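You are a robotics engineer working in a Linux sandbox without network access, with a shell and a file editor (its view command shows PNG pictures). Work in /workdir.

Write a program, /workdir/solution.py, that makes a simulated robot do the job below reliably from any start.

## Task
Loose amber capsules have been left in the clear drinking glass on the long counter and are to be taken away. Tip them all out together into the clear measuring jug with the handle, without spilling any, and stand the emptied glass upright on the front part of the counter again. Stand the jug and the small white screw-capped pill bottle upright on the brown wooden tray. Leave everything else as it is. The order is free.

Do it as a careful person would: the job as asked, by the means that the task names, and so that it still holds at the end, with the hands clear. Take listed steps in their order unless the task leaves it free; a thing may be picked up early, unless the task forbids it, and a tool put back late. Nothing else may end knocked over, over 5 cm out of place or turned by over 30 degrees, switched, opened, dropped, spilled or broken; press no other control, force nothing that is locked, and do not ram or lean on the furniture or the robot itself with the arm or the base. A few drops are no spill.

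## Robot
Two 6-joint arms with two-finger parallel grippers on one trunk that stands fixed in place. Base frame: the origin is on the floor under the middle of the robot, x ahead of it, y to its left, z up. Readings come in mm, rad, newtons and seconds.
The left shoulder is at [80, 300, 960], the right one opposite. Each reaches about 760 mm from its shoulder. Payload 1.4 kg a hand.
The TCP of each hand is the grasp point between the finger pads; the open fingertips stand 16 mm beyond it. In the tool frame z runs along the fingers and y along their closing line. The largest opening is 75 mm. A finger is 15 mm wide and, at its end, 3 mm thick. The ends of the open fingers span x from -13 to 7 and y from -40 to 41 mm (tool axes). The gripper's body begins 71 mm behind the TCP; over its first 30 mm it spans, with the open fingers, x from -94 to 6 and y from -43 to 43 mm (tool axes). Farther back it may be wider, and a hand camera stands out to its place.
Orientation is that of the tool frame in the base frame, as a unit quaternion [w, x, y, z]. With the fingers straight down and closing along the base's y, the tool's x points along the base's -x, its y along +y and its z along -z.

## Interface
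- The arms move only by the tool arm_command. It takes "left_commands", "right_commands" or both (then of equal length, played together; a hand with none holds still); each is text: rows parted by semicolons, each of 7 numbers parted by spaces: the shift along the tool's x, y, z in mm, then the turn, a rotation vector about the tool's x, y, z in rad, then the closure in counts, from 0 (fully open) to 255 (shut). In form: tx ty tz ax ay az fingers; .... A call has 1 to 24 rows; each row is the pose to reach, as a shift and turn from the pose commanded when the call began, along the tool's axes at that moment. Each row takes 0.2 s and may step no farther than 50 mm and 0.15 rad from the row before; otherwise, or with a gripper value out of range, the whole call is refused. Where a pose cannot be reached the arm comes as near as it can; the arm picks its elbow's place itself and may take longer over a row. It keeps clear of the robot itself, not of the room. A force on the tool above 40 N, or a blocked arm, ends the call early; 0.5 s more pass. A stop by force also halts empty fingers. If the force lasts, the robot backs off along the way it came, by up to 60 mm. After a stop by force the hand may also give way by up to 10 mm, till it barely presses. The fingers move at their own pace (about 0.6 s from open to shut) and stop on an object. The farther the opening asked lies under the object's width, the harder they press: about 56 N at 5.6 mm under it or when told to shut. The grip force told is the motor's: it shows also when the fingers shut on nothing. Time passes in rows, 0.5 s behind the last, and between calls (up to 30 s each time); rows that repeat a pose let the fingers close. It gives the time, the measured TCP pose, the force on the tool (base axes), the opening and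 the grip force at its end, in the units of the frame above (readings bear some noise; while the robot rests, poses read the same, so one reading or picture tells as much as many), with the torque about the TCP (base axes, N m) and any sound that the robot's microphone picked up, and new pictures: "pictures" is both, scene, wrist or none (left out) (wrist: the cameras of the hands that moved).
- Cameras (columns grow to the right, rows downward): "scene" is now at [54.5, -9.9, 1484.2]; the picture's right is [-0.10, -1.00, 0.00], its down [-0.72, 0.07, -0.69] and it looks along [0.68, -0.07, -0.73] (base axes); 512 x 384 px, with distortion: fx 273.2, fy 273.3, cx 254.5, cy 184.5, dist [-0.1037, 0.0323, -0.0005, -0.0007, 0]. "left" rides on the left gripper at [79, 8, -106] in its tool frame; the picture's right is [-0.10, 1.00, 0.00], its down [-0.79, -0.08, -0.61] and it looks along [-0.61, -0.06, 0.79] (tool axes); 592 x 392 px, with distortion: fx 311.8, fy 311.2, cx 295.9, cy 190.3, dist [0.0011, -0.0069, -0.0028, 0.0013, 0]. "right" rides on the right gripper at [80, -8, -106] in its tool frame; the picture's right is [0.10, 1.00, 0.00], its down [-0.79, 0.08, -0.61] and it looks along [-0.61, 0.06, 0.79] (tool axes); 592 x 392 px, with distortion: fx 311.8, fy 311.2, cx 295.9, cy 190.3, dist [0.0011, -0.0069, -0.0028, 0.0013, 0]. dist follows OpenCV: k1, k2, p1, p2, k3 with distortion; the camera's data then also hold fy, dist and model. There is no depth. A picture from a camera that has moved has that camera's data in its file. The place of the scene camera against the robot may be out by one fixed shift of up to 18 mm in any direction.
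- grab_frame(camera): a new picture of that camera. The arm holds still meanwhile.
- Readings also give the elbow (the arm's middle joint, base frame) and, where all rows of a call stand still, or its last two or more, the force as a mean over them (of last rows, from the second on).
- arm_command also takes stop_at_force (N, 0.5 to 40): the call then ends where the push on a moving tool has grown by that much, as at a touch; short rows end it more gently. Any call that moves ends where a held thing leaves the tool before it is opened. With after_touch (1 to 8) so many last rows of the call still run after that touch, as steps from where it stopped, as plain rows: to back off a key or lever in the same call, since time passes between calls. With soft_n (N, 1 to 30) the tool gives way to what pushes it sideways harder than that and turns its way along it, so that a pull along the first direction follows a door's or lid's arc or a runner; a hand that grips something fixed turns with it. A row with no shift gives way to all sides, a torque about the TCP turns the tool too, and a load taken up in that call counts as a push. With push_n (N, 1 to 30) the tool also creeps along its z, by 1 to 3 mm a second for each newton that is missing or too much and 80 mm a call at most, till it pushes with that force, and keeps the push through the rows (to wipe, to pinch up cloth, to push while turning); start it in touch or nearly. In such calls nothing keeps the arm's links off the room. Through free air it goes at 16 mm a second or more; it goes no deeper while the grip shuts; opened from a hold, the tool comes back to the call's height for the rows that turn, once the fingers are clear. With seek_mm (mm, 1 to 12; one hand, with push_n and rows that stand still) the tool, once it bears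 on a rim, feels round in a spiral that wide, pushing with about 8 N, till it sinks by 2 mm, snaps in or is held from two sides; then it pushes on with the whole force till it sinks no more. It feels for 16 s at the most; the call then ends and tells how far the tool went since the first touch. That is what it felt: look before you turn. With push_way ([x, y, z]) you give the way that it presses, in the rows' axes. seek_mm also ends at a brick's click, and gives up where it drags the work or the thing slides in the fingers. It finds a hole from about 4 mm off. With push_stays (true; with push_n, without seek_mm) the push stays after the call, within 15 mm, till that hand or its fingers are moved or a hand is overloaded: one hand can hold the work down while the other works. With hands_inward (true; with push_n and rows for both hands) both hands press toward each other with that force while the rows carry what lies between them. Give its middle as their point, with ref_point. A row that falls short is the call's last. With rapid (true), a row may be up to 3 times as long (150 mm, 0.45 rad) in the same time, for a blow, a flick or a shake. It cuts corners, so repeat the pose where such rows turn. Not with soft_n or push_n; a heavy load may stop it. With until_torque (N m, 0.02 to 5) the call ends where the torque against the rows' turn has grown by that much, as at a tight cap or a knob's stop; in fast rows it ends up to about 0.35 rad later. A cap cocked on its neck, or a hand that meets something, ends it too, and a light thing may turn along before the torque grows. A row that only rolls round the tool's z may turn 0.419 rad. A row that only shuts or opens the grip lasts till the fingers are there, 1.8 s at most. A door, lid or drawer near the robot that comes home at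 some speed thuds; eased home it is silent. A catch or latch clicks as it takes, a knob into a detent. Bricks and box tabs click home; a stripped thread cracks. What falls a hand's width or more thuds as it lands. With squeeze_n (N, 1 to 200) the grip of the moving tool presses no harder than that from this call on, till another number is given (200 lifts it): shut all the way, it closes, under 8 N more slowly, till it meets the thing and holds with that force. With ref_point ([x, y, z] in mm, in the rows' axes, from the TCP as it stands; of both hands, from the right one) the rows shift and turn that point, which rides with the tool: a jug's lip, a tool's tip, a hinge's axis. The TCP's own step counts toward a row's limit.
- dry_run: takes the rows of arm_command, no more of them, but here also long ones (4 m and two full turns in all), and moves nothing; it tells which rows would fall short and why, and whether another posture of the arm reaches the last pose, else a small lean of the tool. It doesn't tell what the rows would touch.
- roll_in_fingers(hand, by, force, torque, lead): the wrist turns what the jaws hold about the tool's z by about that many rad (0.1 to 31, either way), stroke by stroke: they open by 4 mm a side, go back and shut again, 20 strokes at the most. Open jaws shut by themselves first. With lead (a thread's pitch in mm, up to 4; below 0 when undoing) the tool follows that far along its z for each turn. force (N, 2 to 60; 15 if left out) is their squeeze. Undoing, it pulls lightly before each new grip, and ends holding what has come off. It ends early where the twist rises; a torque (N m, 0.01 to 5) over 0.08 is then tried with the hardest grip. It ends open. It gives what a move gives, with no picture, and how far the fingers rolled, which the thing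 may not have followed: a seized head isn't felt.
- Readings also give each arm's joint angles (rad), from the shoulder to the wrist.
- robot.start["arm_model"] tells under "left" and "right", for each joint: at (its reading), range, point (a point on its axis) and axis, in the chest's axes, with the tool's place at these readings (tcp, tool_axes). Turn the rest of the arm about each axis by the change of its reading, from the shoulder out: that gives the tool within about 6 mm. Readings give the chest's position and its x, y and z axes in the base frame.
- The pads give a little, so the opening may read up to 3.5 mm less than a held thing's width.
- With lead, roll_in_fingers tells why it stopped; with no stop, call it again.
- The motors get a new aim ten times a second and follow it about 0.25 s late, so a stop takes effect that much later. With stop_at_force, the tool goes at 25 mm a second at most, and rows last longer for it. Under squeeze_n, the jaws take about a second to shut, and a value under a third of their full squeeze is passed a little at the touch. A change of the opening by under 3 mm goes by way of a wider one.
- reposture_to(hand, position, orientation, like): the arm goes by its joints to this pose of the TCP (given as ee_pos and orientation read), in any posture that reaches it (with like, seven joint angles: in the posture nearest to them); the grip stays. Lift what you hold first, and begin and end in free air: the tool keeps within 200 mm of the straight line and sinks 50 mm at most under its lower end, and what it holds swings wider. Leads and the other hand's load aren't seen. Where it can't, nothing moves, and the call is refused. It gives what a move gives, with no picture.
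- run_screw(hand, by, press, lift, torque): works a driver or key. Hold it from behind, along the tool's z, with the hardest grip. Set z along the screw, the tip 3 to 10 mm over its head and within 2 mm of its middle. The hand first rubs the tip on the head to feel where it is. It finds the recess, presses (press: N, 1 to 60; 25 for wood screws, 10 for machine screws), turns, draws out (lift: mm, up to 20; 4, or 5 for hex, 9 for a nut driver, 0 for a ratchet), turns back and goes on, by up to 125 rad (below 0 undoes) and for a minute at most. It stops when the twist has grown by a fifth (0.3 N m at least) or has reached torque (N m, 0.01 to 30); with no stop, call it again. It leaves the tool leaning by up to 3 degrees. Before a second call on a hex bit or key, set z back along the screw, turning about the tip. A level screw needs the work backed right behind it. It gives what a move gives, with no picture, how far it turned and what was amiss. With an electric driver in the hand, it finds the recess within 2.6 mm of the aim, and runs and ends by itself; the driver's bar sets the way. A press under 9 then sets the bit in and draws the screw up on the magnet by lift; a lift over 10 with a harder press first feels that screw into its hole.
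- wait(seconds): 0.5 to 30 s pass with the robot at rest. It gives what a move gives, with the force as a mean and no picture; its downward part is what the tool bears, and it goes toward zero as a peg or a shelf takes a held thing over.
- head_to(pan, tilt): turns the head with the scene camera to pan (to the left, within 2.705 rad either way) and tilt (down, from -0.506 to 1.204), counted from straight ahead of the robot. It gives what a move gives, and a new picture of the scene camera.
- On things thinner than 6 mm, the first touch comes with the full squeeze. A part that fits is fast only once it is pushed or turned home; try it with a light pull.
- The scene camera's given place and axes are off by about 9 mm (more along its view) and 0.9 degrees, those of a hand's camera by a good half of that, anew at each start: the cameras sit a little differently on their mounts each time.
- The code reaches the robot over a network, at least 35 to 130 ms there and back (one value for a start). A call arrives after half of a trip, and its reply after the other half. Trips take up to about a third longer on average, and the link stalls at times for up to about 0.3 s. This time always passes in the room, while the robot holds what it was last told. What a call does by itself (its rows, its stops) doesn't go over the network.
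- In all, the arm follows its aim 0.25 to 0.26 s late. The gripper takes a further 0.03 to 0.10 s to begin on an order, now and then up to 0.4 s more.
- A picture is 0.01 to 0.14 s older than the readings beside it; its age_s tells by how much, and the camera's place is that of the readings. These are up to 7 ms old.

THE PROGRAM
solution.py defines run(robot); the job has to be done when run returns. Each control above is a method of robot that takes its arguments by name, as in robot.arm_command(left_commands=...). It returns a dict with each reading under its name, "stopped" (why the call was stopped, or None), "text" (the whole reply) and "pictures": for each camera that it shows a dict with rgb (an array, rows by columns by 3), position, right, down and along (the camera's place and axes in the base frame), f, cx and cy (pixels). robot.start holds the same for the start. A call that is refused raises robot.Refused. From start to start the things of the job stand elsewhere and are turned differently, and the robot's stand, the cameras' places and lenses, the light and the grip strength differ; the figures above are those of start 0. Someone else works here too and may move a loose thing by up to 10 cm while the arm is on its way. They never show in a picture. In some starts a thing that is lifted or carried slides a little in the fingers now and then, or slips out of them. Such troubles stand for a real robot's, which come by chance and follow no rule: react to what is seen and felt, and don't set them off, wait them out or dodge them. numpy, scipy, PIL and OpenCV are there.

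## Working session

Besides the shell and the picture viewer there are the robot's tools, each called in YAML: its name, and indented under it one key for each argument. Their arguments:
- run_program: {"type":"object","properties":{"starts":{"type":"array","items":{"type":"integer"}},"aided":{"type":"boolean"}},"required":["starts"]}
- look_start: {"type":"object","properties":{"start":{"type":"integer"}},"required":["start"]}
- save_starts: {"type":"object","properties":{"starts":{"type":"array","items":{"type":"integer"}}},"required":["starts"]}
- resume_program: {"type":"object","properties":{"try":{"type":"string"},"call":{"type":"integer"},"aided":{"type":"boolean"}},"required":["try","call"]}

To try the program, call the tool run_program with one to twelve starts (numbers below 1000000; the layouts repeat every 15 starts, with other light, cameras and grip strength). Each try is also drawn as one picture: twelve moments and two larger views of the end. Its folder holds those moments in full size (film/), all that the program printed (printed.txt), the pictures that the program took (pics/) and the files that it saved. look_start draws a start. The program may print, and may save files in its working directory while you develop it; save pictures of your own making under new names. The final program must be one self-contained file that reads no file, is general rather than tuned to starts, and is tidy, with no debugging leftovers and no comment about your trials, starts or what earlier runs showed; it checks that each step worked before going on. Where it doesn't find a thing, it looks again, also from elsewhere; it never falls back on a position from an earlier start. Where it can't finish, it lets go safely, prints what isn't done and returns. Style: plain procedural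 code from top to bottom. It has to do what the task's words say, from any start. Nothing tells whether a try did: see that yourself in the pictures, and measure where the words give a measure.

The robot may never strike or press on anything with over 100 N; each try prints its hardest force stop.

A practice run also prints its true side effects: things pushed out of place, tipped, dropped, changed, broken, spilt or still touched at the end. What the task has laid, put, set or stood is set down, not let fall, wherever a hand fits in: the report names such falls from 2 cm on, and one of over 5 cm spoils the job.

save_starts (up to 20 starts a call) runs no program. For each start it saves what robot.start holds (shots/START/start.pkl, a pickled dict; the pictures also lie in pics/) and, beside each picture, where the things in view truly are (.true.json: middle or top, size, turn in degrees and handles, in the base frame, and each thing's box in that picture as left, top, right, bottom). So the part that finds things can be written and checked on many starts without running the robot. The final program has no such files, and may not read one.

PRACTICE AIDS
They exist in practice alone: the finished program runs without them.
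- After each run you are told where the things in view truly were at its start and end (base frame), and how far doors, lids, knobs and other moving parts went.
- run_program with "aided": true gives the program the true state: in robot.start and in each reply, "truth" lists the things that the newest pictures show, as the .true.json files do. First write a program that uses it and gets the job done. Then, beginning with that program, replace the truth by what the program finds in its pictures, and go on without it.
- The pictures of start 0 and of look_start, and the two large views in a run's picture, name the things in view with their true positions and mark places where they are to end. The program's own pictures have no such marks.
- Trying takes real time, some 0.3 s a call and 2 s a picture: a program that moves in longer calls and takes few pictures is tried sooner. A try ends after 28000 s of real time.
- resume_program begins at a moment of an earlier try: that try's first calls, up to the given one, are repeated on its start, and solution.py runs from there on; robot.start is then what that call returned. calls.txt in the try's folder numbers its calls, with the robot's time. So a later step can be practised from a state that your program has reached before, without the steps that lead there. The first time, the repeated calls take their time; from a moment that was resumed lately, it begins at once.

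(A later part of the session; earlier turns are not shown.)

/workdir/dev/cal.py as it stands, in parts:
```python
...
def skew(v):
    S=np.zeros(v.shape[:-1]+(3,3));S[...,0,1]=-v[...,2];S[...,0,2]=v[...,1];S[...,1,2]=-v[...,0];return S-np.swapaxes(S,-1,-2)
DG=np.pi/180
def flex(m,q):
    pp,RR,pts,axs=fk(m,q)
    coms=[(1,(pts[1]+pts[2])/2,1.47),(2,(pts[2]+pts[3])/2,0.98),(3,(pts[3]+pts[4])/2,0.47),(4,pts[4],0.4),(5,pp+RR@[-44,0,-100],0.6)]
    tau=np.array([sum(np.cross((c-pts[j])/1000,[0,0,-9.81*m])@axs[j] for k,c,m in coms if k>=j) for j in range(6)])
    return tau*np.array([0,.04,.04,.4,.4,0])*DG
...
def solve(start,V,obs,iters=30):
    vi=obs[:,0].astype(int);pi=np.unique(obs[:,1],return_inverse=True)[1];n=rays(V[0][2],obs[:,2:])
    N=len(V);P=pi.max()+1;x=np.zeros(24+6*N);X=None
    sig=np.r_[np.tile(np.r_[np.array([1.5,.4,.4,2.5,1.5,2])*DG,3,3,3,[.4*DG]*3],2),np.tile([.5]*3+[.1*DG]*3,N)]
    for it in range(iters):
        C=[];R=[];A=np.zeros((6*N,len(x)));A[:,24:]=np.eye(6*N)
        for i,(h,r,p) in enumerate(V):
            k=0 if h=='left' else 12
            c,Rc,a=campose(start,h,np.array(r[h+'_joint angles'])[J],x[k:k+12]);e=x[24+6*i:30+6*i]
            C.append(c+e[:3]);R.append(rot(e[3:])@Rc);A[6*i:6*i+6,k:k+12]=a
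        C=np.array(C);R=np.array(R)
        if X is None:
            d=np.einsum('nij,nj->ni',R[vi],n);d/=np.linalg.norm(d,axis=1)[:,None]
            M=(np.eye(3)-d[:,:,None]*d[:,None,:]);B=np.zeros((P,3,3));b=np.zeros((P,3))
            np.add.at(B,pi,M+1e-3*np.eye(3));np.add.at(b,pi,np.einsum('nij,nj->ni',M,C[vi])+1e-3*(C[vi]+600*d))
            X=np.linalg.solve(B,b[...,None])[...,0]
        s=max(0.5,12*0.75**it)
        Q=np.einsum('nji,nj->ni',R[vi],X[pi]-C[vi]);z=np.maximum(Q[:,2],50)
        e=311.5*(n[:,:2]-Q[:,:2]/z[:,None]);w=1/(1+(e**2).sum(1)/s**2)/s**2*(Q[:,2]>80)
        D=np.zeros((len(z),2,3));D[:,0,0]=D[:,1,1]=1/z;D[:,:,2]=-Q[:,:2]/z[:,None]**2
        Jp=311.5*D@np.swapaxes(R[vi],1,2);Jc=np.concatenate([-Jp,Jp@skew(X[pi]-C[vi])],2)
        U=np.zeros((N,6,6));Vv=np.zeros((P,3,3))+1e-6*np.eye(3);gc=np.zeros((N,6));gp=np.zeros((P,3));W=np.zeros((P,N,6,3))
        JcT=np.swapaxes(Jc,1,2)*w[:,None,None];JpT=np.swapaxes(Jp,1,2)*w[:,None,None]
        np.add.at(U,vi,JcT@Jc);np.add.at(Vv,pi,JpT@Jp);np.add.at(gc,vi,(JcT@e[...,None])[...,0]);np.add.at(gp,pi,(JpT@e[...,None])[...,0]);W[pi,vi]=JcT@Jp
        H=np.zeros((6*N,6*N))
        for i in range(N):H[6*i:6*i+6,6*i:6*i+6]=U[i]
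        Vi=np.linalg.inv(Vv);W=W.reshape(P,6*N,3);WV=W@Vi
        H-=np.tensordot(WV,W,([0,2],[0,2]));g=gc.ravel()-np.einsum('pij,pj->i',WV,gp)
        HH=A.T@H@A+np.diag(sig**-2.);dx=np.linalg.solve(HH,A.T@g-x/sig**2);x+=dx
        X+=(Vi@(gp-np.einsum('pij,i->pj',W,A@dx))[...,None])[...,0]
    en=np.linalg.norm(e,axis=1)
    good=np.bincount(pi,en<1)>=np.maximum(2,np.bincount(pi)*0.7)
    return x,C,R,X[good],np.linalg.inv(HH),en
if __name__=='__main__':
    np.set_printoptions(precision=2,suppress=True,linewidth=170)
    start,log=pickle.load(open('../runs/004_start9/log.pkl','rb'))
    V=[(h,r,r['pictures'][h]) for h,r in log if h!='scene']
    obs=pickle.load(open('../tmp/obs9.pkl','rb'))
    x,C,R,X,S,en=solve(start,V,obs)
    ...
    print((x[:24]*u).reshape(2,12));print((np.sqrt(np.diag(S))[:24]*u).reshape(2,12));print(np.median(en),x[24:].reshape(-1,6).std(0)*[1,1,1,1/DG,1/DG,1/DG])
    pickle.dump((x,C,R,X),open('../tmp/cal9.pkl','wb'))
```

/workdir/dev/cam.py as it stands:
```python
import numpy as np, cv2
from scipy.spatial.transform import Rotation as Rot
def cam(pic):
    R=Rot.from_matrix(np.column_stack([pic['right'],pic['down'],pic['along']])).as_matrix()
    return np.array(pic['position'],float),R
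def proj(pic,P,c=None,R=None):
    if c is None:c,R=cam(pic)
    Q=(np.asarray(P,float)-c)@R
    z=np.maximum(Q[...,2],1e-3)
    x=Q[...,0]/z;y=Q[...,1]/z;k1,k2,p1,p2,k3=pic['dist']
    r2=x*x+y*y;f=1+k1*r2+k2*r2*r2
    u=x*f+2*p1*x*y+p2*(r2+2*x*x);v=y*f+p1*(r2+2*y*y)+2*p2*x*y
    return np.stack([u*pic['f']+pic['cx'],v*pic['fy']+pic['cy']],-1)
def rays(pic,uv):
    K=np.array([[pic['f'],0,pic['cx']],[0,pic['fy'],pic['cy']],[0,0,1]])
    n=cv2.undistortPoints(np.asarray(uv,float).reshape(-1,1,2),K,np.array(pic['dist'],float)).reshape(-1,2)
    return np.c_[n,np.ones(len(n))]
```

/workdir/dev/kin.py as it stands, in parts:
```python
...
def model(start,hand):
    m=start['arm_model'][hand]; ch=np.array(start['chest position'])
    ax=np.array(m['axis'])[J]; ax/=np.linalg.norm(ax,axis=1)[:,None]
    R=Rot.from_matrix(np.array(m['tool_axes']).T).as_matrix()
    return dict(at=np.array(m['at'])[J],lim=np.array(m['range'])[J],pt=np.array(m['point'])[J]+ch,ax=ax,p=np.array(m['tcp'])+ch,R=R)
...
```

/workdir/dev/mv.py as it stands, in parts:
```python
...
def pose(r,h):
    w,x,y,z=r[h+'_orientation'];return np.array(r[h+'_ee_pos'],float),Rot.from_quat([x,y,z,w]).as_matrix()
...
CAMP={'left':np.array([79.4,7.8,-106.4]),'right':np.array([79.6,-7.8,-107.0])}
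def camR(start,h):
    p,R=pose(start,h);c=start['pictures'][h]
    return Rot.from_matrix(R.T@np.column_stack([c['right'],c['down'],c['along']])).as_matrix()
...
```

View /workdir/tmp/m.png

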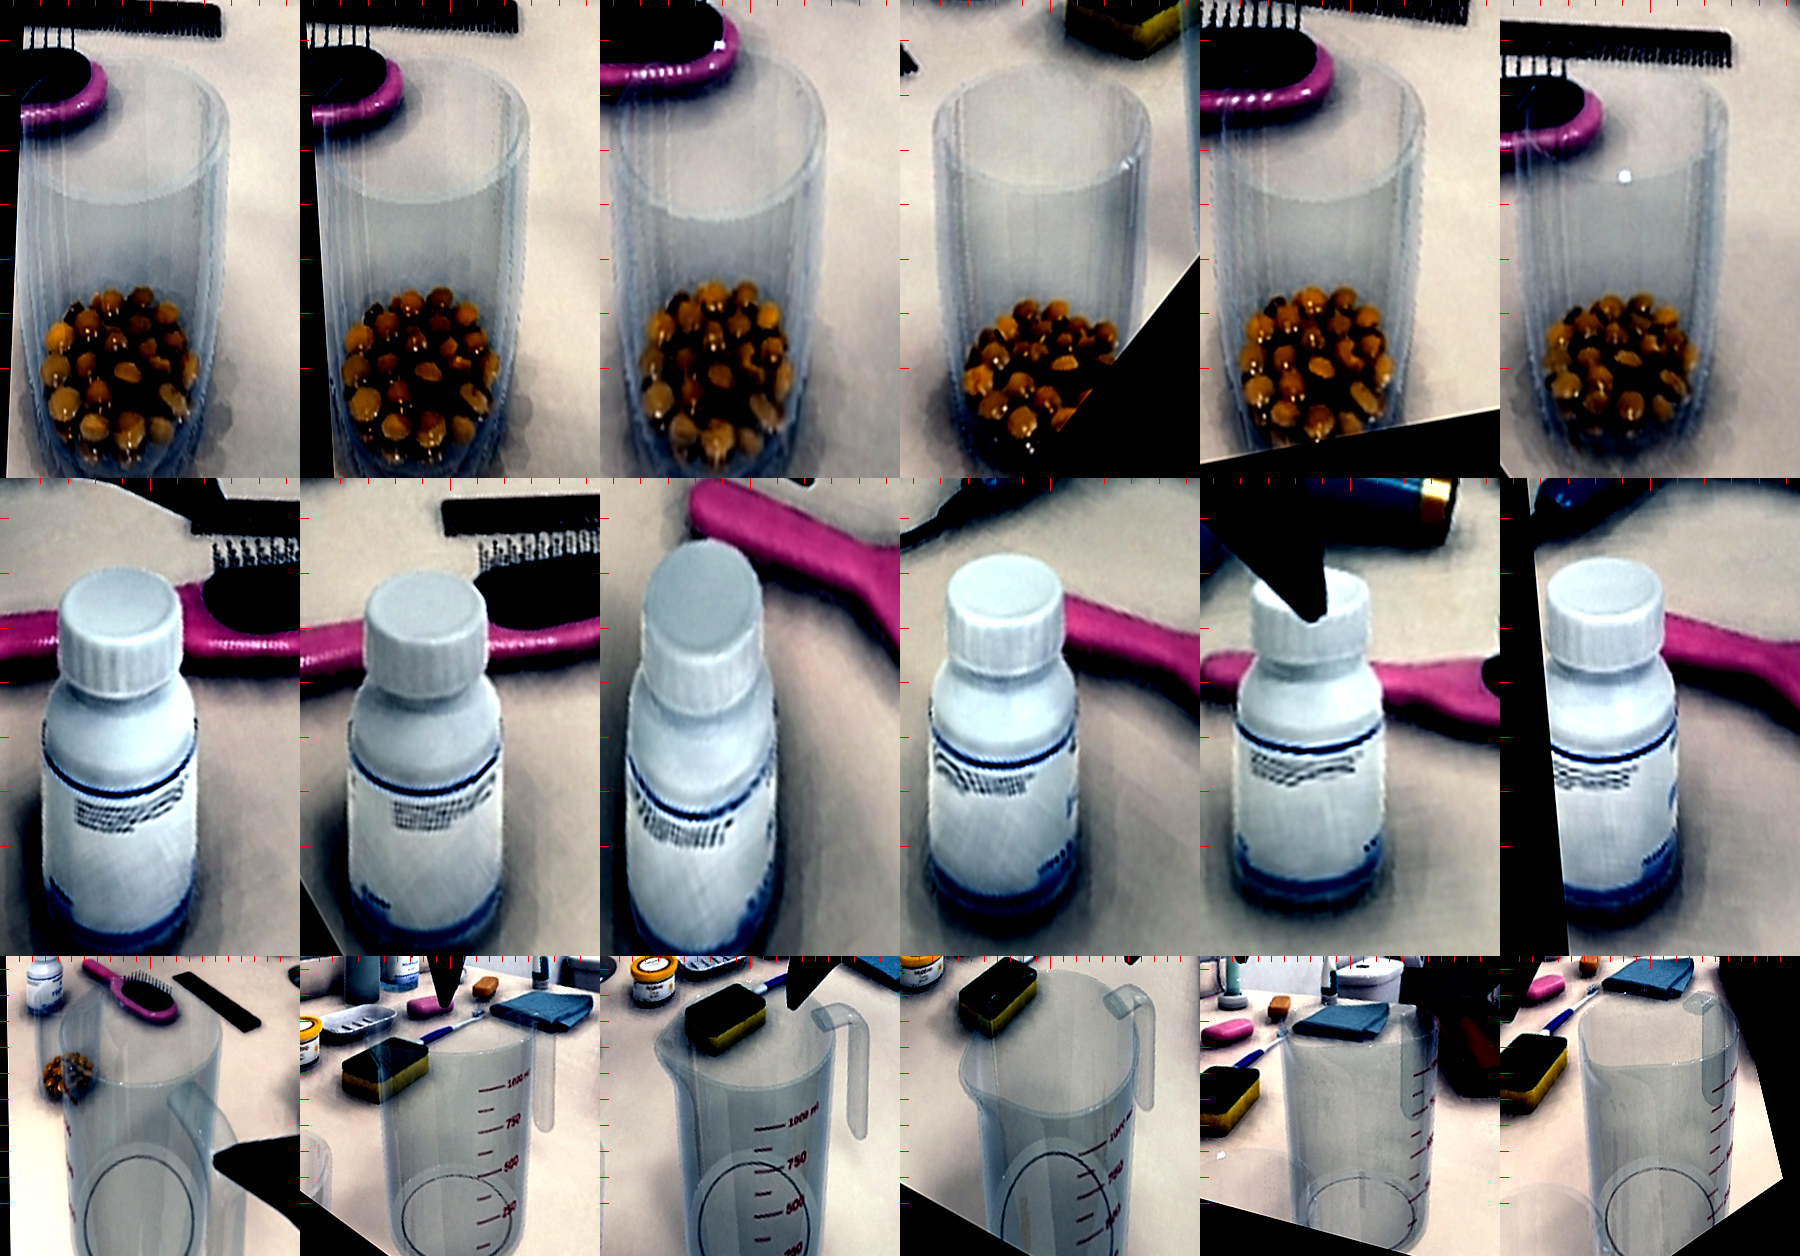

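```bash
cd /workdir/dev; cat > edg.py <<'EOF'
from cal import *
from scipy.ndimage import map_coordinates
def edgemap(rgb,eps=0.012):
    f=np.log(cv2.GaussianBlur(rgb.astype(np.float32),(0,0),0.8)+20)
    ch=np.dstack([f.mean(2),1.5*(f[...,0]-f[...,2])])
    gx=cv2.Scharr(ch,-1,1,0)/32;gy=cv2.Scharr(ch,-1,0,1)/32
    xx,yy,xy=(gx*gx).sum(2),(gy*gy).sum(2),(gx*gy).sum(2)
    m=xx+yy;top=cv2.dilate(m,np.ones((3,3)))
    k=(m/(top+1e-12))/(m+(eps/2)**2)
    return np.dstack([(xx-yy)*k,2*xy*k])
def samp(E,uv):
    sh=uv.shape[:-1];u=uv.reshape(-1,2).astype(np.float32);n=len(u);W=1000
    u=np.pad(u,((0,-n%W),(0,0))).reshape(-1,W,2)
    return cv2.remap(E,u,None,cv2.INTER_LINEAR).reshape(-1,E.shape[2])[:n].reshape(sh+(E.shape[2],))
def evid(v,P,T):
    a=proj(v['pic'],P,v['C'],v['R']);t=proj(v['pic'],P+T,v['C'],v['R'])-a
    s=samp(v['E'],a);n=(t**2).sum(-1)+1e-9
    return (s[...,0]*(t[...,1]**2-t[...,0]**2)-s[...,1]*2*t[...,0]*t[...,1])/n,s[...,2]
def load9():
    start,log=pickle.load(open('../runs/004_start9/log.pkl','rb'))
    V=[(h,r,r['pictures'][h]) for h,r in log if h!='scene']
    x,C,R,X=pickle.load(open('../tmp/cal9.pkl','rb'))
    mask={}
    for h in ('left','right'):
        g=np.median([p['rgb'].mean(2) for hh,r,p in V if hh==h],0)
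        mask[h]=(cv2.dilate((g<85).astype(np.uint8),np.ones((9,9)))==0).astype(np.float32)
    return [dict(pic=p,C=C[i],R=R[i],h=h,E=np.dstack([edgemap(p['rgb'])*mask[h][...,None],mask[h]])) for i,(h,r,p) in enumerate(V)]
def ring(V,c,r,n=48):
    a=np.linspace(0,2*np.pi,n,endpoint=False);u=np.c_[np.cos(a),np.sin(a),0*a];t=np.c_[-np.sin(a),np.cos(a),0*a]
    P=c[:,None]+r[:,None,None]*u;s=0;w=0
    for v in V:
        e,m=evid(v,P,t);s=s+e.sum(1);w=w+m.sum(1)
    return s/(w+1e-6)
def side(V,c,r,slope):
    s=0;w=0
    for v in V:
        d=v['C']-c;D=np.linalg.norm(d[:,:2],axis=1);az=np.arctan2(d[:,1],d[:,0]);h=np.arccos(np.clip((r+slope*d[:,2])/D,-1,1))
        for sg in(1,-1):
            u=np.c_[np.cos(az+sg*h),np.sin(az+sg*h),0*az]
            e,m=evid(v,c+r[:,None]*u,u*slope+[0,0,1]);s=s+e;w=w+m
    return s/(w+1e-6)
EOF
cat > t5.py <<'EOF'
from edg import *
np.set_printoptions(precision=2,suppress=True,linewidth=170)
V=load9()
def best(c,r,span=(14,14,8,3)):
    x=np.r_[c,r].astype(float);span=np.array(span,float)
    for k in range(4):
        g=np.stack(np.meshgrid(*[np.linspace(-s,s,n) for s,n in zip(span,(7,7,5,3) if k else (11,11,7,3))],indexing='ij'),-1).reshape(-1,4)+x
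        s=ring(V,g[:,:3],g[:,3],24);x=g[s.argmax()];span*=0.4
    return x,s.max()
out=[]
for name,c,r,H in (('glass',[503,255,960],37,110),('cap',[531,415,959],21,110),('jugring',[499,122,862],42,155)):
    x,s=best(c,r);print(name,x,s)
    rr,zz=np.meshgrid(np.arange(10,70,0.5),np.arange(H,-10,-0.5))
    cc=np.c_[np.tile(x[:2],(rr.size,1)),860+zz.ravel()]
    VV=sorted(V,key=lambda v:-samp(v['E'],proj(v['pic'],np.array([[*x[:2],880],[*x[:2],950]]),v['C'],v['R']))[:,2].sum()*1000+np.linalg.norm(v['C'][:2]-x[:2]))[:24]
    a=ring(VV,cc,rr.ravel(),24).reshape(rr.shape);b=side(VV,cc,rr.ravel(),0.08 if name!='cap' else 0).reshape(rr.shape)
    from scipy.ndimage import maximum_filter
    pk=np.argwhere((a==maximum_filter(a,7))&(a>0.15));print('rings',[(float(rr[i,j]),float(zz[i,j]),round(float(a[i,j]),2)) for i,j in pk])
    print('sides',[(float(zz[i,0]),float(rr[i,b[i].argmax()]),round(float(b[i].max()),2)) for i in range(0,len(b),12)])
    im=np.hstack([a,b]);im=cv2.resize(np.clip(im*500,0,255).astype(np.uint8),None,fx=2.5,fy=2.5);out.append(np.pad(im,((830-im.shape[0],0),(0,0))))
cv2.imwrite('../tmp/m.png',np.hstack(out))
EOF
timeout 500 python3 t5.py
```

```text
glass [497.92 254.7  960.77  35.61] 0.2409981697764432
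rings [(35.5, 100.5, 0.24), (30.5, 97.0, 0.17), (16.5, 21.0, 0.2), (28.0, 12.5, 0.38), (35.0, 5.5, 0.36), (30.5, 2.0, 0.31), (18.0, -7.5, 0.2)]
sides [(110.0, 52.5, -0.06), (104.0, 37.0, 0.0), (98.0, 37.5, 0.2), (92.0, 37.0, 0.22), (86.0, 37.0, 0.34), (80.0, 36.5, 0.35), (74.0, 36.0, 0.31), (68.0, 36.0, 0.38), (62.0, 35.5, 0.32), (56.0, 35.5, 0.37), (50.0, 35.0, 0.48), (44.0, 34.5, 0.6), (38.0, 34.0, 0.58), (32.0, 33.0, 0.58), (26.0, 32.5, 0.52), (20.0, 31.5, 0.36), (14.0, 27.0, 0.42), (8.0, 32.5, 0.41), (2.0, 33.0, 0.52), (-4.0, 30.0, 0.41)]
cap [524.77 414.51 958.36  21.19] 0.4933189634820564
rings [(10.0, 105.0, 0.24), (21.0, 98.0, 0.5), (21.5, 82.5, 0.19), (17.5, 74.0, 0.26), (25.0, 62.5, 0.32), (26.5, 58.5, 0.29), (26.0, 53.5, 0.23), (12.0, 52.5, 0.19), (16.0, 49.0, 0.18), (10.0, 47.0, 0.16), (26.5, 46.0, 0.2), (26.0, 34.5, 0.17), (27.0, 20.0, 0.17), (26.5, 12.5, 0.2), (25.5, 4.5, 0.35), (39.5, 1.5, 0.31), (28.5, 1.0, 0.35), (37.0, 0.0, 0.31), (15.5, -5.0, 0.24)]
sides [(110.0, 68.0, -0.06), (104.0, 20.0, -0.09), (98.0, 20.5, 0.38), (92.0, 21.0, 0.41), (86.0, 21.0, 0.43), (80.0, 21.0, 0.36), (74.0, 19.0, 0.33), (68.0, 23.5, 0.29), (62.0, 25.0, 0.43), (56.0, 26.5, 0.39), (50.0, 26.0, 0.64), (44.0, 26.0, 0.55), (38.0, 26.0, 0.46), (32.0, 27.0, 0.53), (26.0, 27.0, 0.55), (20.0, 26.5, 0.44), (14.0, 27.5, 0.27), (8.0, 40.5, 0.35), (2.0, 25.5, 0.44), (-4.0, 28.0, 0.31)]
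jugring [486.68 114.65 858.31  43.13] 0.4725356259453982
rings [(61.5, 151.0, 0.16), (63.5, 151.0, 0.16), (66.0, 150.5, 0.15), (55.5, 147.0, 0.23), (49.0, 141.5, 0.17), (26.0, 14.0, 0.16), (47.5, 8.0, 0.35), (43.5, -1.5, 0.46)]
sides [(155.0, 37.0, -0.03), (149.0, 54.5, 0.01), (143.0, 55.5, 0.18), (137.0, 55.0, 0.15), (131.0, 52.5, 0.17), (125.0, 52.5, 0.31), (119.0, 54.0, 0.32), (113.0, 53.0, 0.36), (107.0, 52.5, 0.37), (101.0, 53.0, 0.41), (95.0, 50.5, 0.42), (89.0, 50.0, 0.46), (83.0, 51.0, 0.46), (77.0, 49.5, 0.52), (71.0, 49.5, 0.52), (65.0, 49.5, 0.52), (59.0, 48.5, 0.53), (53.0, 48.0, 0.52), (47.0, 48.0, 0.54), (41.0, 47.5, 0.57), (35.0, 47.5, 0.52), (29.0, 48.0, 0.45), (23.0, 46.5, 0.38), (17.0, 46.5, 0.44), (11.0, 46.0, 0.48), (5.0, 43.5, 0.55), (-1.0, 43.0, 0.55), (-7.0, 44.0, 0.47)]
```

View /workdir/tmp/m.png

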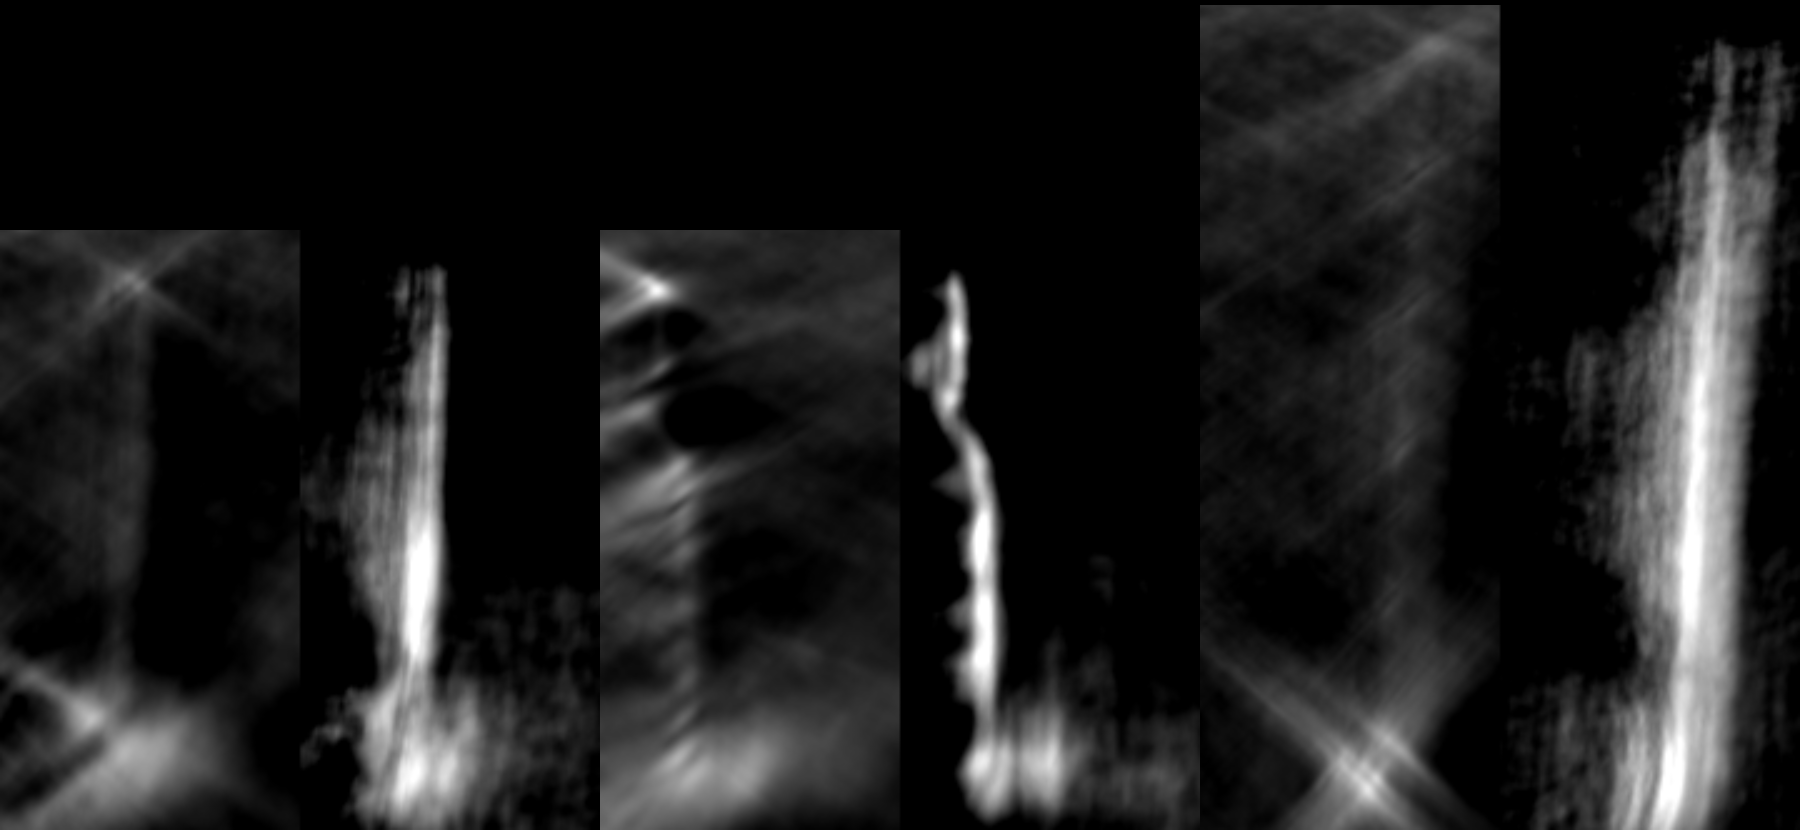

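```bash
cd /workdir/dev; cat > cal2.py <<'EOF'
from cal import *
import sys
NP=25
def campose2(start,h,q,th):
    m=model(start,h);fl=flex(m,q);p,R,pts,axs=fk(m,q+th[:6]+fl+fl*np.r_[0,th[17],th[18],th[19],th[19],0])
    l1=(pts[2]-pts[1])/264;l2=(pts[3]-pts[2])/252
    c=p+R@(CAMP[h]+th[6:9]);Rc=R@rot(th[9:12])@camR(start,h)
    A=np.zeros((6,NP));A[:3,:6]=np.cross(axs,c-pts).T;A[3:,:6]=axs.T;A[:3,6:9]=R;A[3:,9:12]=R
    A[:3,12:15]=np.eye(3);A[:3,15]=l1;A[:3,16]=l2
    A[:,17]=A[:,1]*fl[1];A[:,18]=A[:,2]*fl[2];A[:,19]=A[:,3]*fl[3]+A[:,4]*fl[4]
    A[:3,20]=-np.cross([1,0,0],pts[0]-c);A[3,20]=1;A[:3,21]=-np.cross([0,1,0],pts[0]-c);A[4,21]=1
    dr=A[3:,20:22]@th[20:22]
    return c+A[:3,12:17]@th[12:17]+A[:3,20:22]@th[20:22],rot(dr)@Rc,A
def solve2(start,V,obs,sg,iters=30,smin=0.5):
    vi=obs[:,0].astype(int);pi=np.unique(obs[:,1],return_inverse=True)[1];n0=rays(V[0][2],obs[:,2:])
    N=len(V);P=pi.max()+1;K=2*NP;x=np.zeros(K+6*N);X=None
    sig=np.r_[np.tile(sg,2),np.tile([.5]*3+[.1*DG]*3,N)]
    off=np.array([0 if v[0]=='left' else NP for v in V])
    for it in range(iters):
        C=[];R=[];A=np.zeros((N,9,len(x)))
        for i,(h,r,p) in enumerate(V):
            k=off[i]
            c,Rc,a=campose2(start,h,np.array(r[h+'_joint angles'])[J],x[k:k+NP]);e=x[K+6*i:K+6+6*i]
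            C.append(c+e[:3]);R.append(rot(e[3:])@Rc);A[i,:6,k:k+NP]=a;A[i,:6,K+6*i:K+6*i+6]=np.eye(6);A[i,6:,k+22:k+25]=np.eye(3)
        C=np.array(C);R=np.array(R);A=A.reshape(9*N,-1)
        n=n0.copy();o=off[vi];n[:,:2]=n0[:,:2]*(1-x[o+22,None])-np.c_[x[o+23],x[o+24]]/311.5
        if X is None:
            d=np.einsum('nij,nj->ni',R[vi],n);d/=np.linalg.norm(d,axis=1)[:,None]
            M=(np.eye(3)-d[:,:,None]*d[:,None,:]);B=np.zeros((P,3,3));b=np.zeros((P,3))
            np.add.at(B,pi,M+1e-3*np.eye(3));np.add.at(b,pi,np.einsum('nij,nj->ni',M,C[vi])+1e-3*(C[vi]+600*d))
            X=np.linalg.solve(B,b[...,None])[...,0]
        s=max(smin,12*0.75**it)
        Q=np.einsum('nji,nj->ni',R[vi],X[pi]-C[vi]);z=np.maximum(Q[:,2],50)
        e=311.5*(n[:,:2]-Q[:,:2]/z[:,None]);w=1/(1+(e**2).sum(1)/s**2)/s**2*(Q[:,2]>80)
        D=np.zeros((len(z),2,3));D[:,0,0]=D[:,1,1]=1/z;D[:,:,2]=-Q[:,:2]/z[:,None]**2
        Jp=311.5*D@np.swapaxes(R[vi],1,2);Jc=np.concatenate([-Jp,Jp@skew(X[pi]-C[vi]),311.5*n0[:,:2,None],np.tile(np.eye(2),(len(z),1,1))],2)
        U=np.zeros((N,9,9));Vv=np.zeros((P,3,3))+1e-6*np.eye(3);gc=np.zeros((N,9));gp=np.zeros((P,3));W=np.zeros((P,N,9,3))
        JcT=np.swapaxes(Jc,1,2)*w[:,None,None];JpT=np.swapaxes(Jp,1,2)*w[:,None,None]
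        np.add.at(U,vi,JcT@Jc);np.add.at(Vv,pi,JpT@Jp);np.add.at(gc,vi,(JcT@e[...,None])[...,0]);np.add.at(gp,pi,(JpT@e[...,None])[...,0]);W[pi,vi]=JcT@Jp
        H=np.zeros((9*N,9*N))
        for i in range(N):H[9*i:9*i+9,9*i:9*i+9]=U[i]
        Vi=np.linalg.inv(Vv);W=W.reshape(P,9*N,3);WV=W@Vi
        H-=np.tensordot(WV,W,([0,2],[0,2]));g=gc.ravel()-np.einsum('pij,pj->i',WV,gp)
        HH=A.T@H@A+np.diag(sig**-2.);dx=np.linalg.solve(HH,A.T@g-x/sig**2);x+=dx
        X+=(Vi@(gp-np.einsum('pij,i->pj',W,A@dx))[...,None])[...,0]
    en=np.linalg.norm(e,axis=1)
    u=np.tile([1/DG]*6+[1]*3+[1/DG]*3+[1]*8+[1/DG]*2+[100,1,1],2)
    print('cost',np.log(1+en**2/s**2).sum().round(),'prior',((x/sig)**2).sum().round(),'view',x[K:].reshape(-1,6).std(0)*[1,1,1,1/DG,1/DG,1/DG])
    print((x[:K]*u).reshape(2,-1));print((np.sqrt(np.diag(np.linalg.inv(HH)))[:K]*u).reshape(2,-1)[0])
    return x,C,R,X,en,pi
if __name__=='__main__':
    np.set_printoptions(precision=2,suppress=True,linewidth=200)
    start,log=pickle.load(open('../runs/004_start9/log.pkl','rb'))
    V=[(h,r,r['pictures'][h]) for h,r in log if h!='scene']
    obs=pickle.load(open('../tmp/obs9.pkl','rb'))
    b=np.r_[np.array([1.5,1,1,2.5,1.5,2])*DG,3,3,3,[.4*DG]*3];t=1e-6
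    x,C,R,X,en,pi=solve2(start,V,obs,np.r_[b,[t]*13])
    hs=np.array([V[int(i)][0]=='left' for i in obs[:,0]]);g=en<1
    print('cross tracks',((np.bincount(pi,hs&g)>0)&(np.bincount(pi,~hs&g)>0)).sum())
    solve2(start,V,obs,np.r_[b,[t]*10,.02,3,3])
    solve2(start,V,obs,np.r_[b,[t]*3,3,3,2,2,2,[DG]*2,[t]*3])
    solve2(start,V,obs,np.r_[b,[5]*3,3,3,2,2,2,[DG]*2,.02,3,3])
EOF
timeout 560 python3 cal2.py
```

```text
cost 11947.0 prior 237.0 view [0.22 0.32 0.24 0.1  0.08 0.11]
[[-1.64 -0.01 -0.15  2.67 -0.37  1.14  4.32 -1.04 -0.78 -0.29  0.26  0.    0.    0.   -0.   -0.    0.    0.    0.    0.    0.    0.    0.   -0.   -0.  ]
 [ 0.9  -0.12  0.22 -1.09 -1.29 -1.88  2.09 -0.41 -3.3  -0.42 -0.36 -0.06 -0.   -0.    0.   -0.    0.    0.    0.    0.   -0.   -0.    0.   -0.   -0.  ]]
[0.08 0.1  0.22 0.16 0.04 0.38 0.34 0.88 0.49 0.04 0.03 0.38 0.   0.   0.   0.   0.   0.   0.   0.   0.   0.   0.   0.   0.  ]
cross tracks 196
cost 11916.0 prior 234.0 view [0.21 0.33 0.2  0.1  0.08 0.11]
[[-1.66 -0.01 -0.16  2.68 -0.35  1.15  5.2  -1.86 -1.83 -0.22  0.27  0.04  0.    0.   -0.   -0.   -0.    0.    0.    0.    0.    0.    0.19 -0.79 -0.01]
 [ 0.93 -0.11  0.19 -1.06 -1.29 -1.9   2.17 -0.81 -3.42 -0.4  -0.35 -0.05 -0.   -0.    0.    0.   -0.    0.    0.    0.   -0.   -0.    0.09 -0.23 -0.06]]
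[0.08 0.1  0.22 0.16 0.04 0.38 0.38 0.89 0.59 0.04 0.04 0.38 0.   0.   0.   0.   0.   0.   0.   0.   0.   0.   0.08 0.13 0.2 ]
cost 11936.0 prior 229.0 view [0.22 0.32 0.23 0.08 0.08 0.11]
[[-1.62 -0.28  0.05  2.36 -0.38  1.16  4.17 -1.07 -0.41 -0.29  0.24  0.    0.   -0.   -0.   -1.21  0.23  0.61 -0.02  0.87  0.05  0.05  0.   -0.   -0.  ]
 [ 0.94 -0.3   0.73 -1.59 -1.29 -1.85  1.88 -0.32 -2.62 -0.4  -0.35 -0.07 -0.    0.    0.   -0.95 -0.21  0.45 -0.55  0.85  0.07 -0.04  0.   -0.   -0.  ]]
[0.1  0.17 0.42 0.25 0.04 0.38 0.39 0.88 0.56 0.04 0.04 0.38 0.   0.   0.   0.7  0.85 0.26 1.13 0.3  0.18 0.65 0.   0.   0.  ]
cost 11901.0 prior 227.0 view [0.2  0.32 0.2  0.08 0.08 0.11]
[[-1.27 -0.28  0.1   2.34 -0.36  1.17  4.81 -1.88 -1.61 -0.21  0.26  0.04  2.   -0.83 -0.2  -1.68 -0.61  0.61 -0.18  0.91  0.01  0.06  0.21 -0.8  -0.07]
 [ 0.59 -0.32  0.73 -1.59 -1.29 -1.87  1.66 -0.69 -2.8  -0.38 -0.33 -0.05 -2.    0.83  0.2  -1.53 -0.95  0.48 -0.54  0.91  0.03 -0.05  0.1  -0.22 -0.12]]
[0.53 0.17 0.42 0.25 0.04 0.38 0.69 0.89 0.7  0.04 0.05 0.38 4.48 3.77 4.34 1.23 1.38 0.26 1.13 0.3  0.48 0.65 0.08 0.13 0.21]
```

```bash
cd /workdir/dev; cat > t6.py <<'EOF'
from edg import *
np.set_printoptions(precision=2,suppress=True,linewidth=170)
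VA=load9()
def best(V,c,r,span=(6,6,6,1)):
    x=np.r_[c,r].astype(float);span=np.array(span,float)
    for k in range(4):
        g=np.stack(np.meshgrid(*[np.linspace(-s,s,n) for s,n in zip(span,(7,7,7,3))],indexing='ij'),-1).reshape(-1,4)+x
        s=ring(V,g[:,:3],g[:,3],24);x=g[s.argmax()];span*=0.4
    return x,s.max()
for h in ('left','right'):
  V=[v for v in VA if v['h']==h]
  for name,c,r in (('glass',[498,255,960],36),('cap',[525,415,959],21),('jugring',[487,116,862],41)):
    print(h,name,*best(V,c,r))
out=[]
for z in (860,894):
  for h in ('left','right'):
    y,x=np.meshgrid(np.arange(520,-560,-1.25),np.arange(760,330,-1.25))
    P=np.dstack([x,y,0*x+z]);S=[]
    for v in VA:
        if v['h']!=h:continue
        uv=proj(v['pic'],P,v['C'],v['R']).astype(np.float32)
        im=cv2.remap(v['pic']['rgb'],uv,None,cv2.INTER_LINEAR).astype(np.float32);im[cv2.remap(v['E'][...,2].copy(),uv,None,cv2.INTER_LINEAR)<1]=np.nan;S.append(im)
    im=np.nan_to_num(np.nanmedian(S,0)).astype(np.uint8)
    def pl(p):cv2.polylines(im,[np.int32(np.c_[(520-p[:,1]),(760-p[:,0])]/1.25*16)],True,(0,255,0),1,16,4)
    a=np.radians(-68);pl(np.array([[1,1],[1,-1],[-1,-1],[-1,1]])*[180,68]@[[np.cos(a),np.sin(a)],[-np.sin(a),np.cos(a)]]+[460,-307])
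    pl(np.array([[370,600],[370,-460],[800,-460]]))
    out.append(im)
cv2.imwrite('../tmp/m.png',np.vstack([np.hstack(out[:2]),np.hstack(out[2:])])[...,::-1])
EOF
timeout 500 python3 t6.py 2>/dev/null
```

```text
left glass [496.67 255.45 959.81  37.62] 0.3695873132300928
left cap [524.22 414.39 958.73  21.16] 0.5885654700000637
left jugring [492.01 114.67 859.18  41.5 ] 0.5501135685157232
right glass [492.88 253.11 960.58  34.44] 0.15913001006509744
right cap [523.19 411.13 959.    20.46] 0.4356228861964453
right jugring [489.75 112.8  858.13  40.1 ] 0.5108752969147947
```

View /workdir/tmp/m.png

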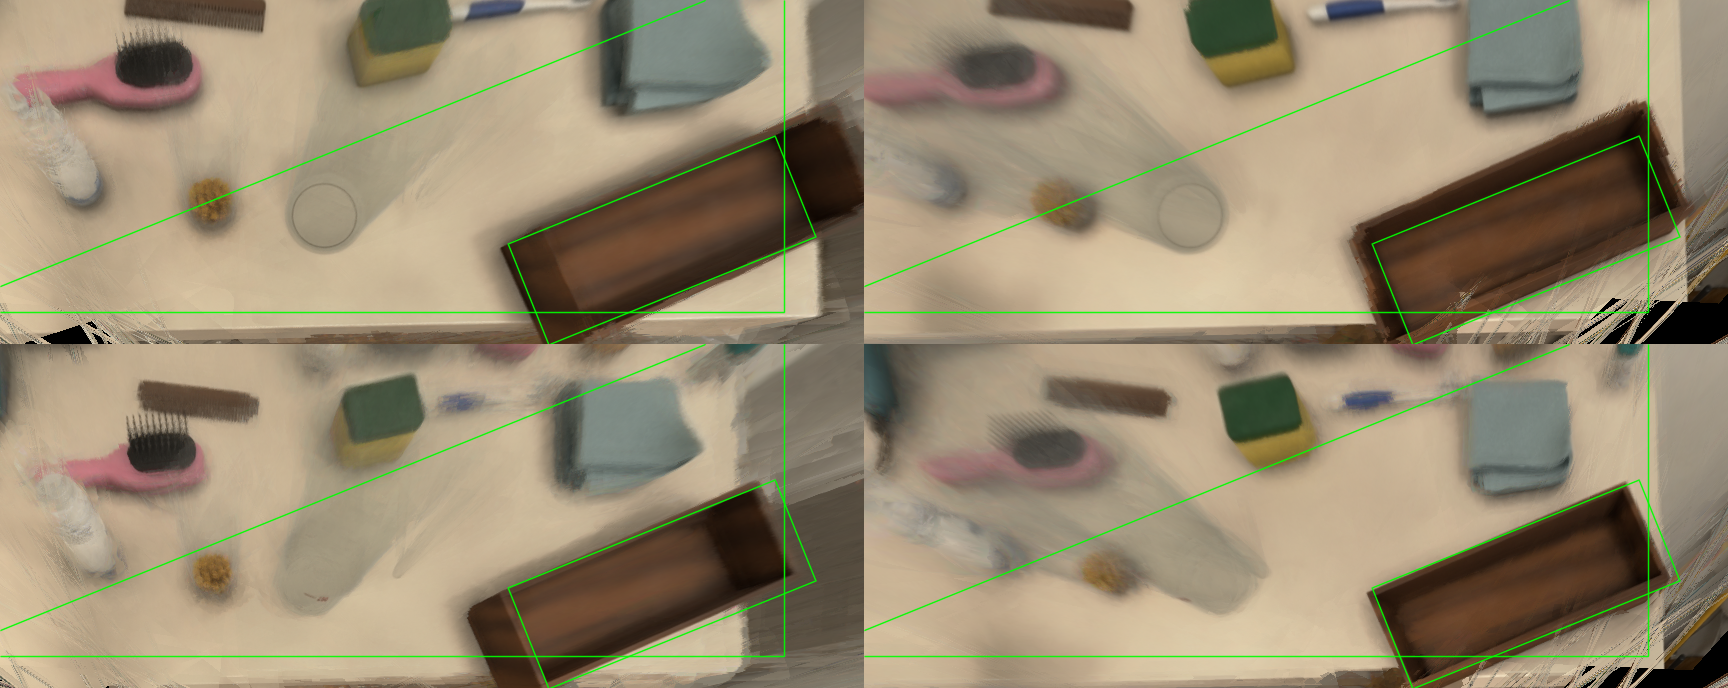

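```bash
cd /workdir/dev
cat > k2.py <<'EOF'
import numpy as np
from scipy.spatial.transform import Rotation
DEG=np.pi/180
SIDE={'left':1,'right':-1}
UPPER,FORE,WRIST,TIP=264.0,np.array([245.0,60.0]),74.0,np.array([44.0,0,166.3])
def turn(axis,angle):
    c,s=np.cos(angle),np.sin(angle);m=np.zeros(np.shape(angle)+(3,3));i,j=(axis+1)%3,(axis+2)%3
    m[...,axis,axis]=1;m[...,i,i]=m[...,j,j]=c;m[...,i,j]=-s;m[...,j,i]=s
    return m
def joints_of(r,h):
    q=np.array(r[h+'_joint angles'])[[0,1,3,4,5,6]];s=SIDE[h]
    return (q-[0,0,np.pi/2,0,np.pi/2,0])*[-s,1,1,1,s,-s]
def forward(h,q):
    q=np.asarray(q,float)
    r1=turn(2,q[...,0]);r2=r1@turn(1,q[...,1]);r3=r2@turn(1,q[...,2]);r4=r3@turn(1,q[...,3])
    R=r4@turn(2,q[...,4])@turn(1,np.pi/2)@turn(2,q[...,5])
    base=np.array([60,300*SIDE[h],960.])+0*r1[...,0];sh=base+20*r1[...,0];el=sh+UPPER*r2[...,2]
    fo=el+FORE[0]*r3[...,0]+FORE[1]*r3[...,2];wr=fo+WRIST*r4[...,0]
    return wr+R@TIP,R,np.stack([base,sh,el,fo,wr,wr],-2),np.stack([r1[...,2],r1[...,1],r1[...,1],r1[...,1],r4[...,2],R[...,2]],-2)
def inverse(h,p,R):
    w=p-R@TIP-[60,300*SIDE[h],960.];a1=np.arctan2(w[...,1],w[...,0])
    L=turn(2,-a1)@R;z=L[...,2];a5=np.arcsin(np.clip(z[...,1],-1,1));ph=np.arctan2(-z[...,2],z[...,0])
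    a6=np.arctan2(L[...,1,0],L[...,1,1])
    x=np.hypot(w[...,0],w[...,1])-20-WRIST*np.cos(ph);y=w[...,2]+WRIST*np.sin(ph)
    d=np.hypot(x,y);f=np.hypot(*FORE)
    with np.errstate(invalid='ignore'):
        a2=np.arctan2(x,y)-np.arccos((UPPER**2+d*d-f*f)/(2*UPPER*d))
        a3=np.arccos((d*d-UPPER**2-f*f)/(2*UPPER*f))-np.arctan2(*FORE)
    return np.stack([a1,a2,a3,ph-a2-a3,a5,a6],-1)
LO=np.array([-2.5,-1.535,-1.535,-1.535,-1.535,-2.059]);HI=np.array([2.5,2.059,1.483,1.535,1.535,2.059])
def slack(q):return np.nan_to_num(np.minimum(q-LO,HI-q).min(-1),nan=-9)
def facing(yaw,pitch,roll=0.):
    return turn(2,np.multiply(yaw,DEG))@turn(1,np.multiply(pitch,DEG)+np.pi/2)@turn(2,np.multiply(roll,DEG))
if __name__=='__main__':
    import pickle
    from mv import pose
    np.set_printoptions(precision=2,suppress=True,linewidth=170)
    start,log=pickle.load(open('../runs/004_start9/log.pkl','rb'))
    rs=[(h,r) for h,r in log if h!='scene']+[('right',x[2]) for x in pickle.load(open('../runs/003_start0/log.pkl','rb'))]
    E=[];A=[];b=[]
    for h,r in rs:
        q=joints_of(r,h);p,R,pts,ax=forward(h,q);p0,R0=pose(r,h)
        E.append(np.r_[R.T@(p0-p),Rotation.from_matrix(R.T@R0).as_rotvec()/DEG,abs(inverse(h,p,R)-q).max()])
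        r4=np.cross(ax[3],ax[4])
        A.append(np.c_[R,r4]);b.append(p0-p)
    print(np.mean(E,0),np.std(E,0));print(np.linalg.lstsq(np.vstack(A),np.hstack(b))[0])
EOF
python3 k2.py
cat > t7.py <<'EOF'
from k2 import *
np.set_printoptions(precision=2,suppress=True,linewidth=170)
th=35*DEG;u=np.array([-np.cos(th),0,-np.sin(th)]);f=np.array([-np.sin(th),0,np.cos(th)])
rim=60*u+8*f
for sched in ([(35,0),(35,40),(35,80),(35,100),(35,115),(32,130),(24,142),(12,150)],[(35,0),(30,40),(28,80),(28,100),(28,115),(24,128),(15,138),(5,145)],[(35,0),(40,40),(40,80),(42,100),(42,120),(38,138),(28,152),(15,160)]):
  s=np.array(sched,float)
  g=-facing(0,s[:,0],s[:,1])[:,2,:];print('tilt',np.arccos(-g@u)/DEG,'beta',np.arctan2(g[:,1],g@f)/DEG)
  for jug in ([560,40],[620,65],[480,80],[530,-50],[680,-100],[420,180],[430,-120]):
    for sg in (1,-1):
      R=facing(np.arange(-150,100,3.)[:,None],s[:,0],sg*s[:,1]);g=-R[0,:,2,:];l=g-(g@u)[:,None]*u;l/=np.linalg.norm(l,axis=1)[:,None]+1e-6
      lip=rim+37*l;H=np.array([150,110,70,55,45,40,40,40])+1005
      p=np.c_[np.tile(jug,(8,1)),H]-np.einsum('akij,kj->aki',R,lip)
      q=inverse('left',p,R);sl=slack(q)
      ok=(sl[:,2:]>0.03).all(1)
      print('  ',jug,sg,np.arange(-150,100,3.)[ok][[0,-1]] if ok.any() else None,'best each',sl.max(0)[3:])
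EOF
python3 t7.py
```

```text
[ 0.01 -0.04  0.03  0.    0.02  0.    0.  ] [0.23 0.26 0.26 0.07 0.07 0.06 0.  ]
[ 0.01 -0.04  0.01  0.02]
tilt [  0.    32.54  63.54  77.73  87.4   98.2  110.88 125.08] beta [ -0.   -78.21 -64.3  -55.64 -48.   -41.02 -37.01 -36.7 ]
   [560, 40] 1 None best each [0.8  0.66 0.54 0.44 0.25]
   [560, 40] -1 None best each [0.78 0.66 0.55 0.44 0.22]
   [620, 65] 1 None best each [0.63 0.49 0.34 0.21 0.03]
   [620, 65] -1 None best each [0.64 0.5  0.33 0.2  0.02]
   [480, 80] 1 [30. 42.] best each [0.88 0.76 0.63 0.47 0.25]
   [480, 80] -1 [-96. -84.] best each [0.86 0.77 0.65 0.48 0.23]
   [530, -50] 1 None best each [0.75 0.6  0.44 0.34 0.24]
   [530, -50] -1 None best each [0.75 0.63 0.47 0.31 0.18]
   [680, -100] 1 None best each [-9. -9. -9. -9. -9.]
   [680, -100] -1 None best each [-9. -9. -9. -9. -9.]
   [420, 180] 1 [33. 51.] best each [0.86 0.76 0.63 0.46 0.23]
   [420, 180] -1 [-87. -69.] best each [0.86 0.77 0.64 0.47 0.24]
   [430, -120] 1 None best each [0.8  0.66 0.56 0.44 0.24]
   [430, -120] -1 None best each [0.79 0.68 0.55 0.48 0.22]
tilt [  0.    33.88  66.74  81.74  92.09 103.15 116.08 128.2 ] beta [ -0.   -87.01 -71.16 -61.48 -53.2  -47.67 -46.02 -46.65]
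   [560, 40] 1 None best each [0.79 0.68 0.54 0.33 0.11]
   [560, 40] -1 None best each [0.79 0.69 0.55 0.35 0.09]
   [620, 65] 1 None best each [ 0.75  0.58  0.45  0.24 -0.03]
   [620, 65] -1 None best each [ 0.74  0.59  0.44  0.28 -0.05]
   [480, 80] 1 [36. 42.] best each [0.8  0.69 0.55 0.33 0.12]
   [480, 80] -1 [-96. -90.] best each [0.79 0.67 0.53 0.35 0.09]
   [530, -50] 1 None best each [0.78 0.68 0.54 0.34 0.09]
   [530, -50] -1 None best each [0.8  0.68 0.54 0.36 0.1 ]
   [680, -100] 1 None best each [-9.   -9.   -9.   -9.   -0.45]
   [680, -100] -1 None best each [-9.   -9.   -9.   -9.   -0.45]
   [420, 180] 1 [39. 48.] best each [0.8  0.68 0.54 0.35 0.09]
   [420, 180] -1 [-84. -78.] best each [0.79 0.67 0.55 0.33 0.1 ]
   [430, -120] 1 None best each [0.79 0.68 0.54 0.33 0.12]
   [430, -120] -1 None best each [0.8  0.69 0.55 0.35 0.09]
tilt [  0.    31.86  61.47  73.85  85.44  97.27 111.67 126.52] beta [ -0.   -68.91 -59.17 -49.63 -40.21 -32.11 -26.49 -24.27]
   [560, 40] 1 None best each [0.68 0.51 0.37 0.32 0.19]
   [560, 40] -1 None best each [0.68 0.51 0.4  0.29 0.15]
   [620, 65] 1 None best each [-9.    0.14  0.1   0.04 -0.13]
   [620, 65] -1 None best each [-9.    0.18  0.09  0.03 -0.06]
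   [480, 80] 1 [30. 39.] best each [0.79 0.66 0.53 0.49 0.26]
   [480, 80] -1 [-93. -87.] best each [0.79 0.65 0.55 0.45 0.27]
   [530, -50] 1 None best each [0.6  0.41 0.24 0.15 0.05]
   [530, -50] -1 None best each [ 0.61  0.43  0.27  0.12 -0.  ]
   [680, -100] 1 None best each [-9. -9. -9. -9. -9.]
   [680, -100] -1 None best each [-9. -9. -9. -9. -9.]
   [420, 180] 1 [36. 51.] best each [0.81 0.7  0.6  0.5  0.27]
   [420, 180] -1 [-87. -72.] best each [0.82 0.68 0.58 0.49 0.25]
   [430, -120] 1 None best each [0.69 0.52 0.4  0.33 0.2 ]
   [430, -120] -1 None best each [0.68 0.53 0.4  0.29 0.27]
```

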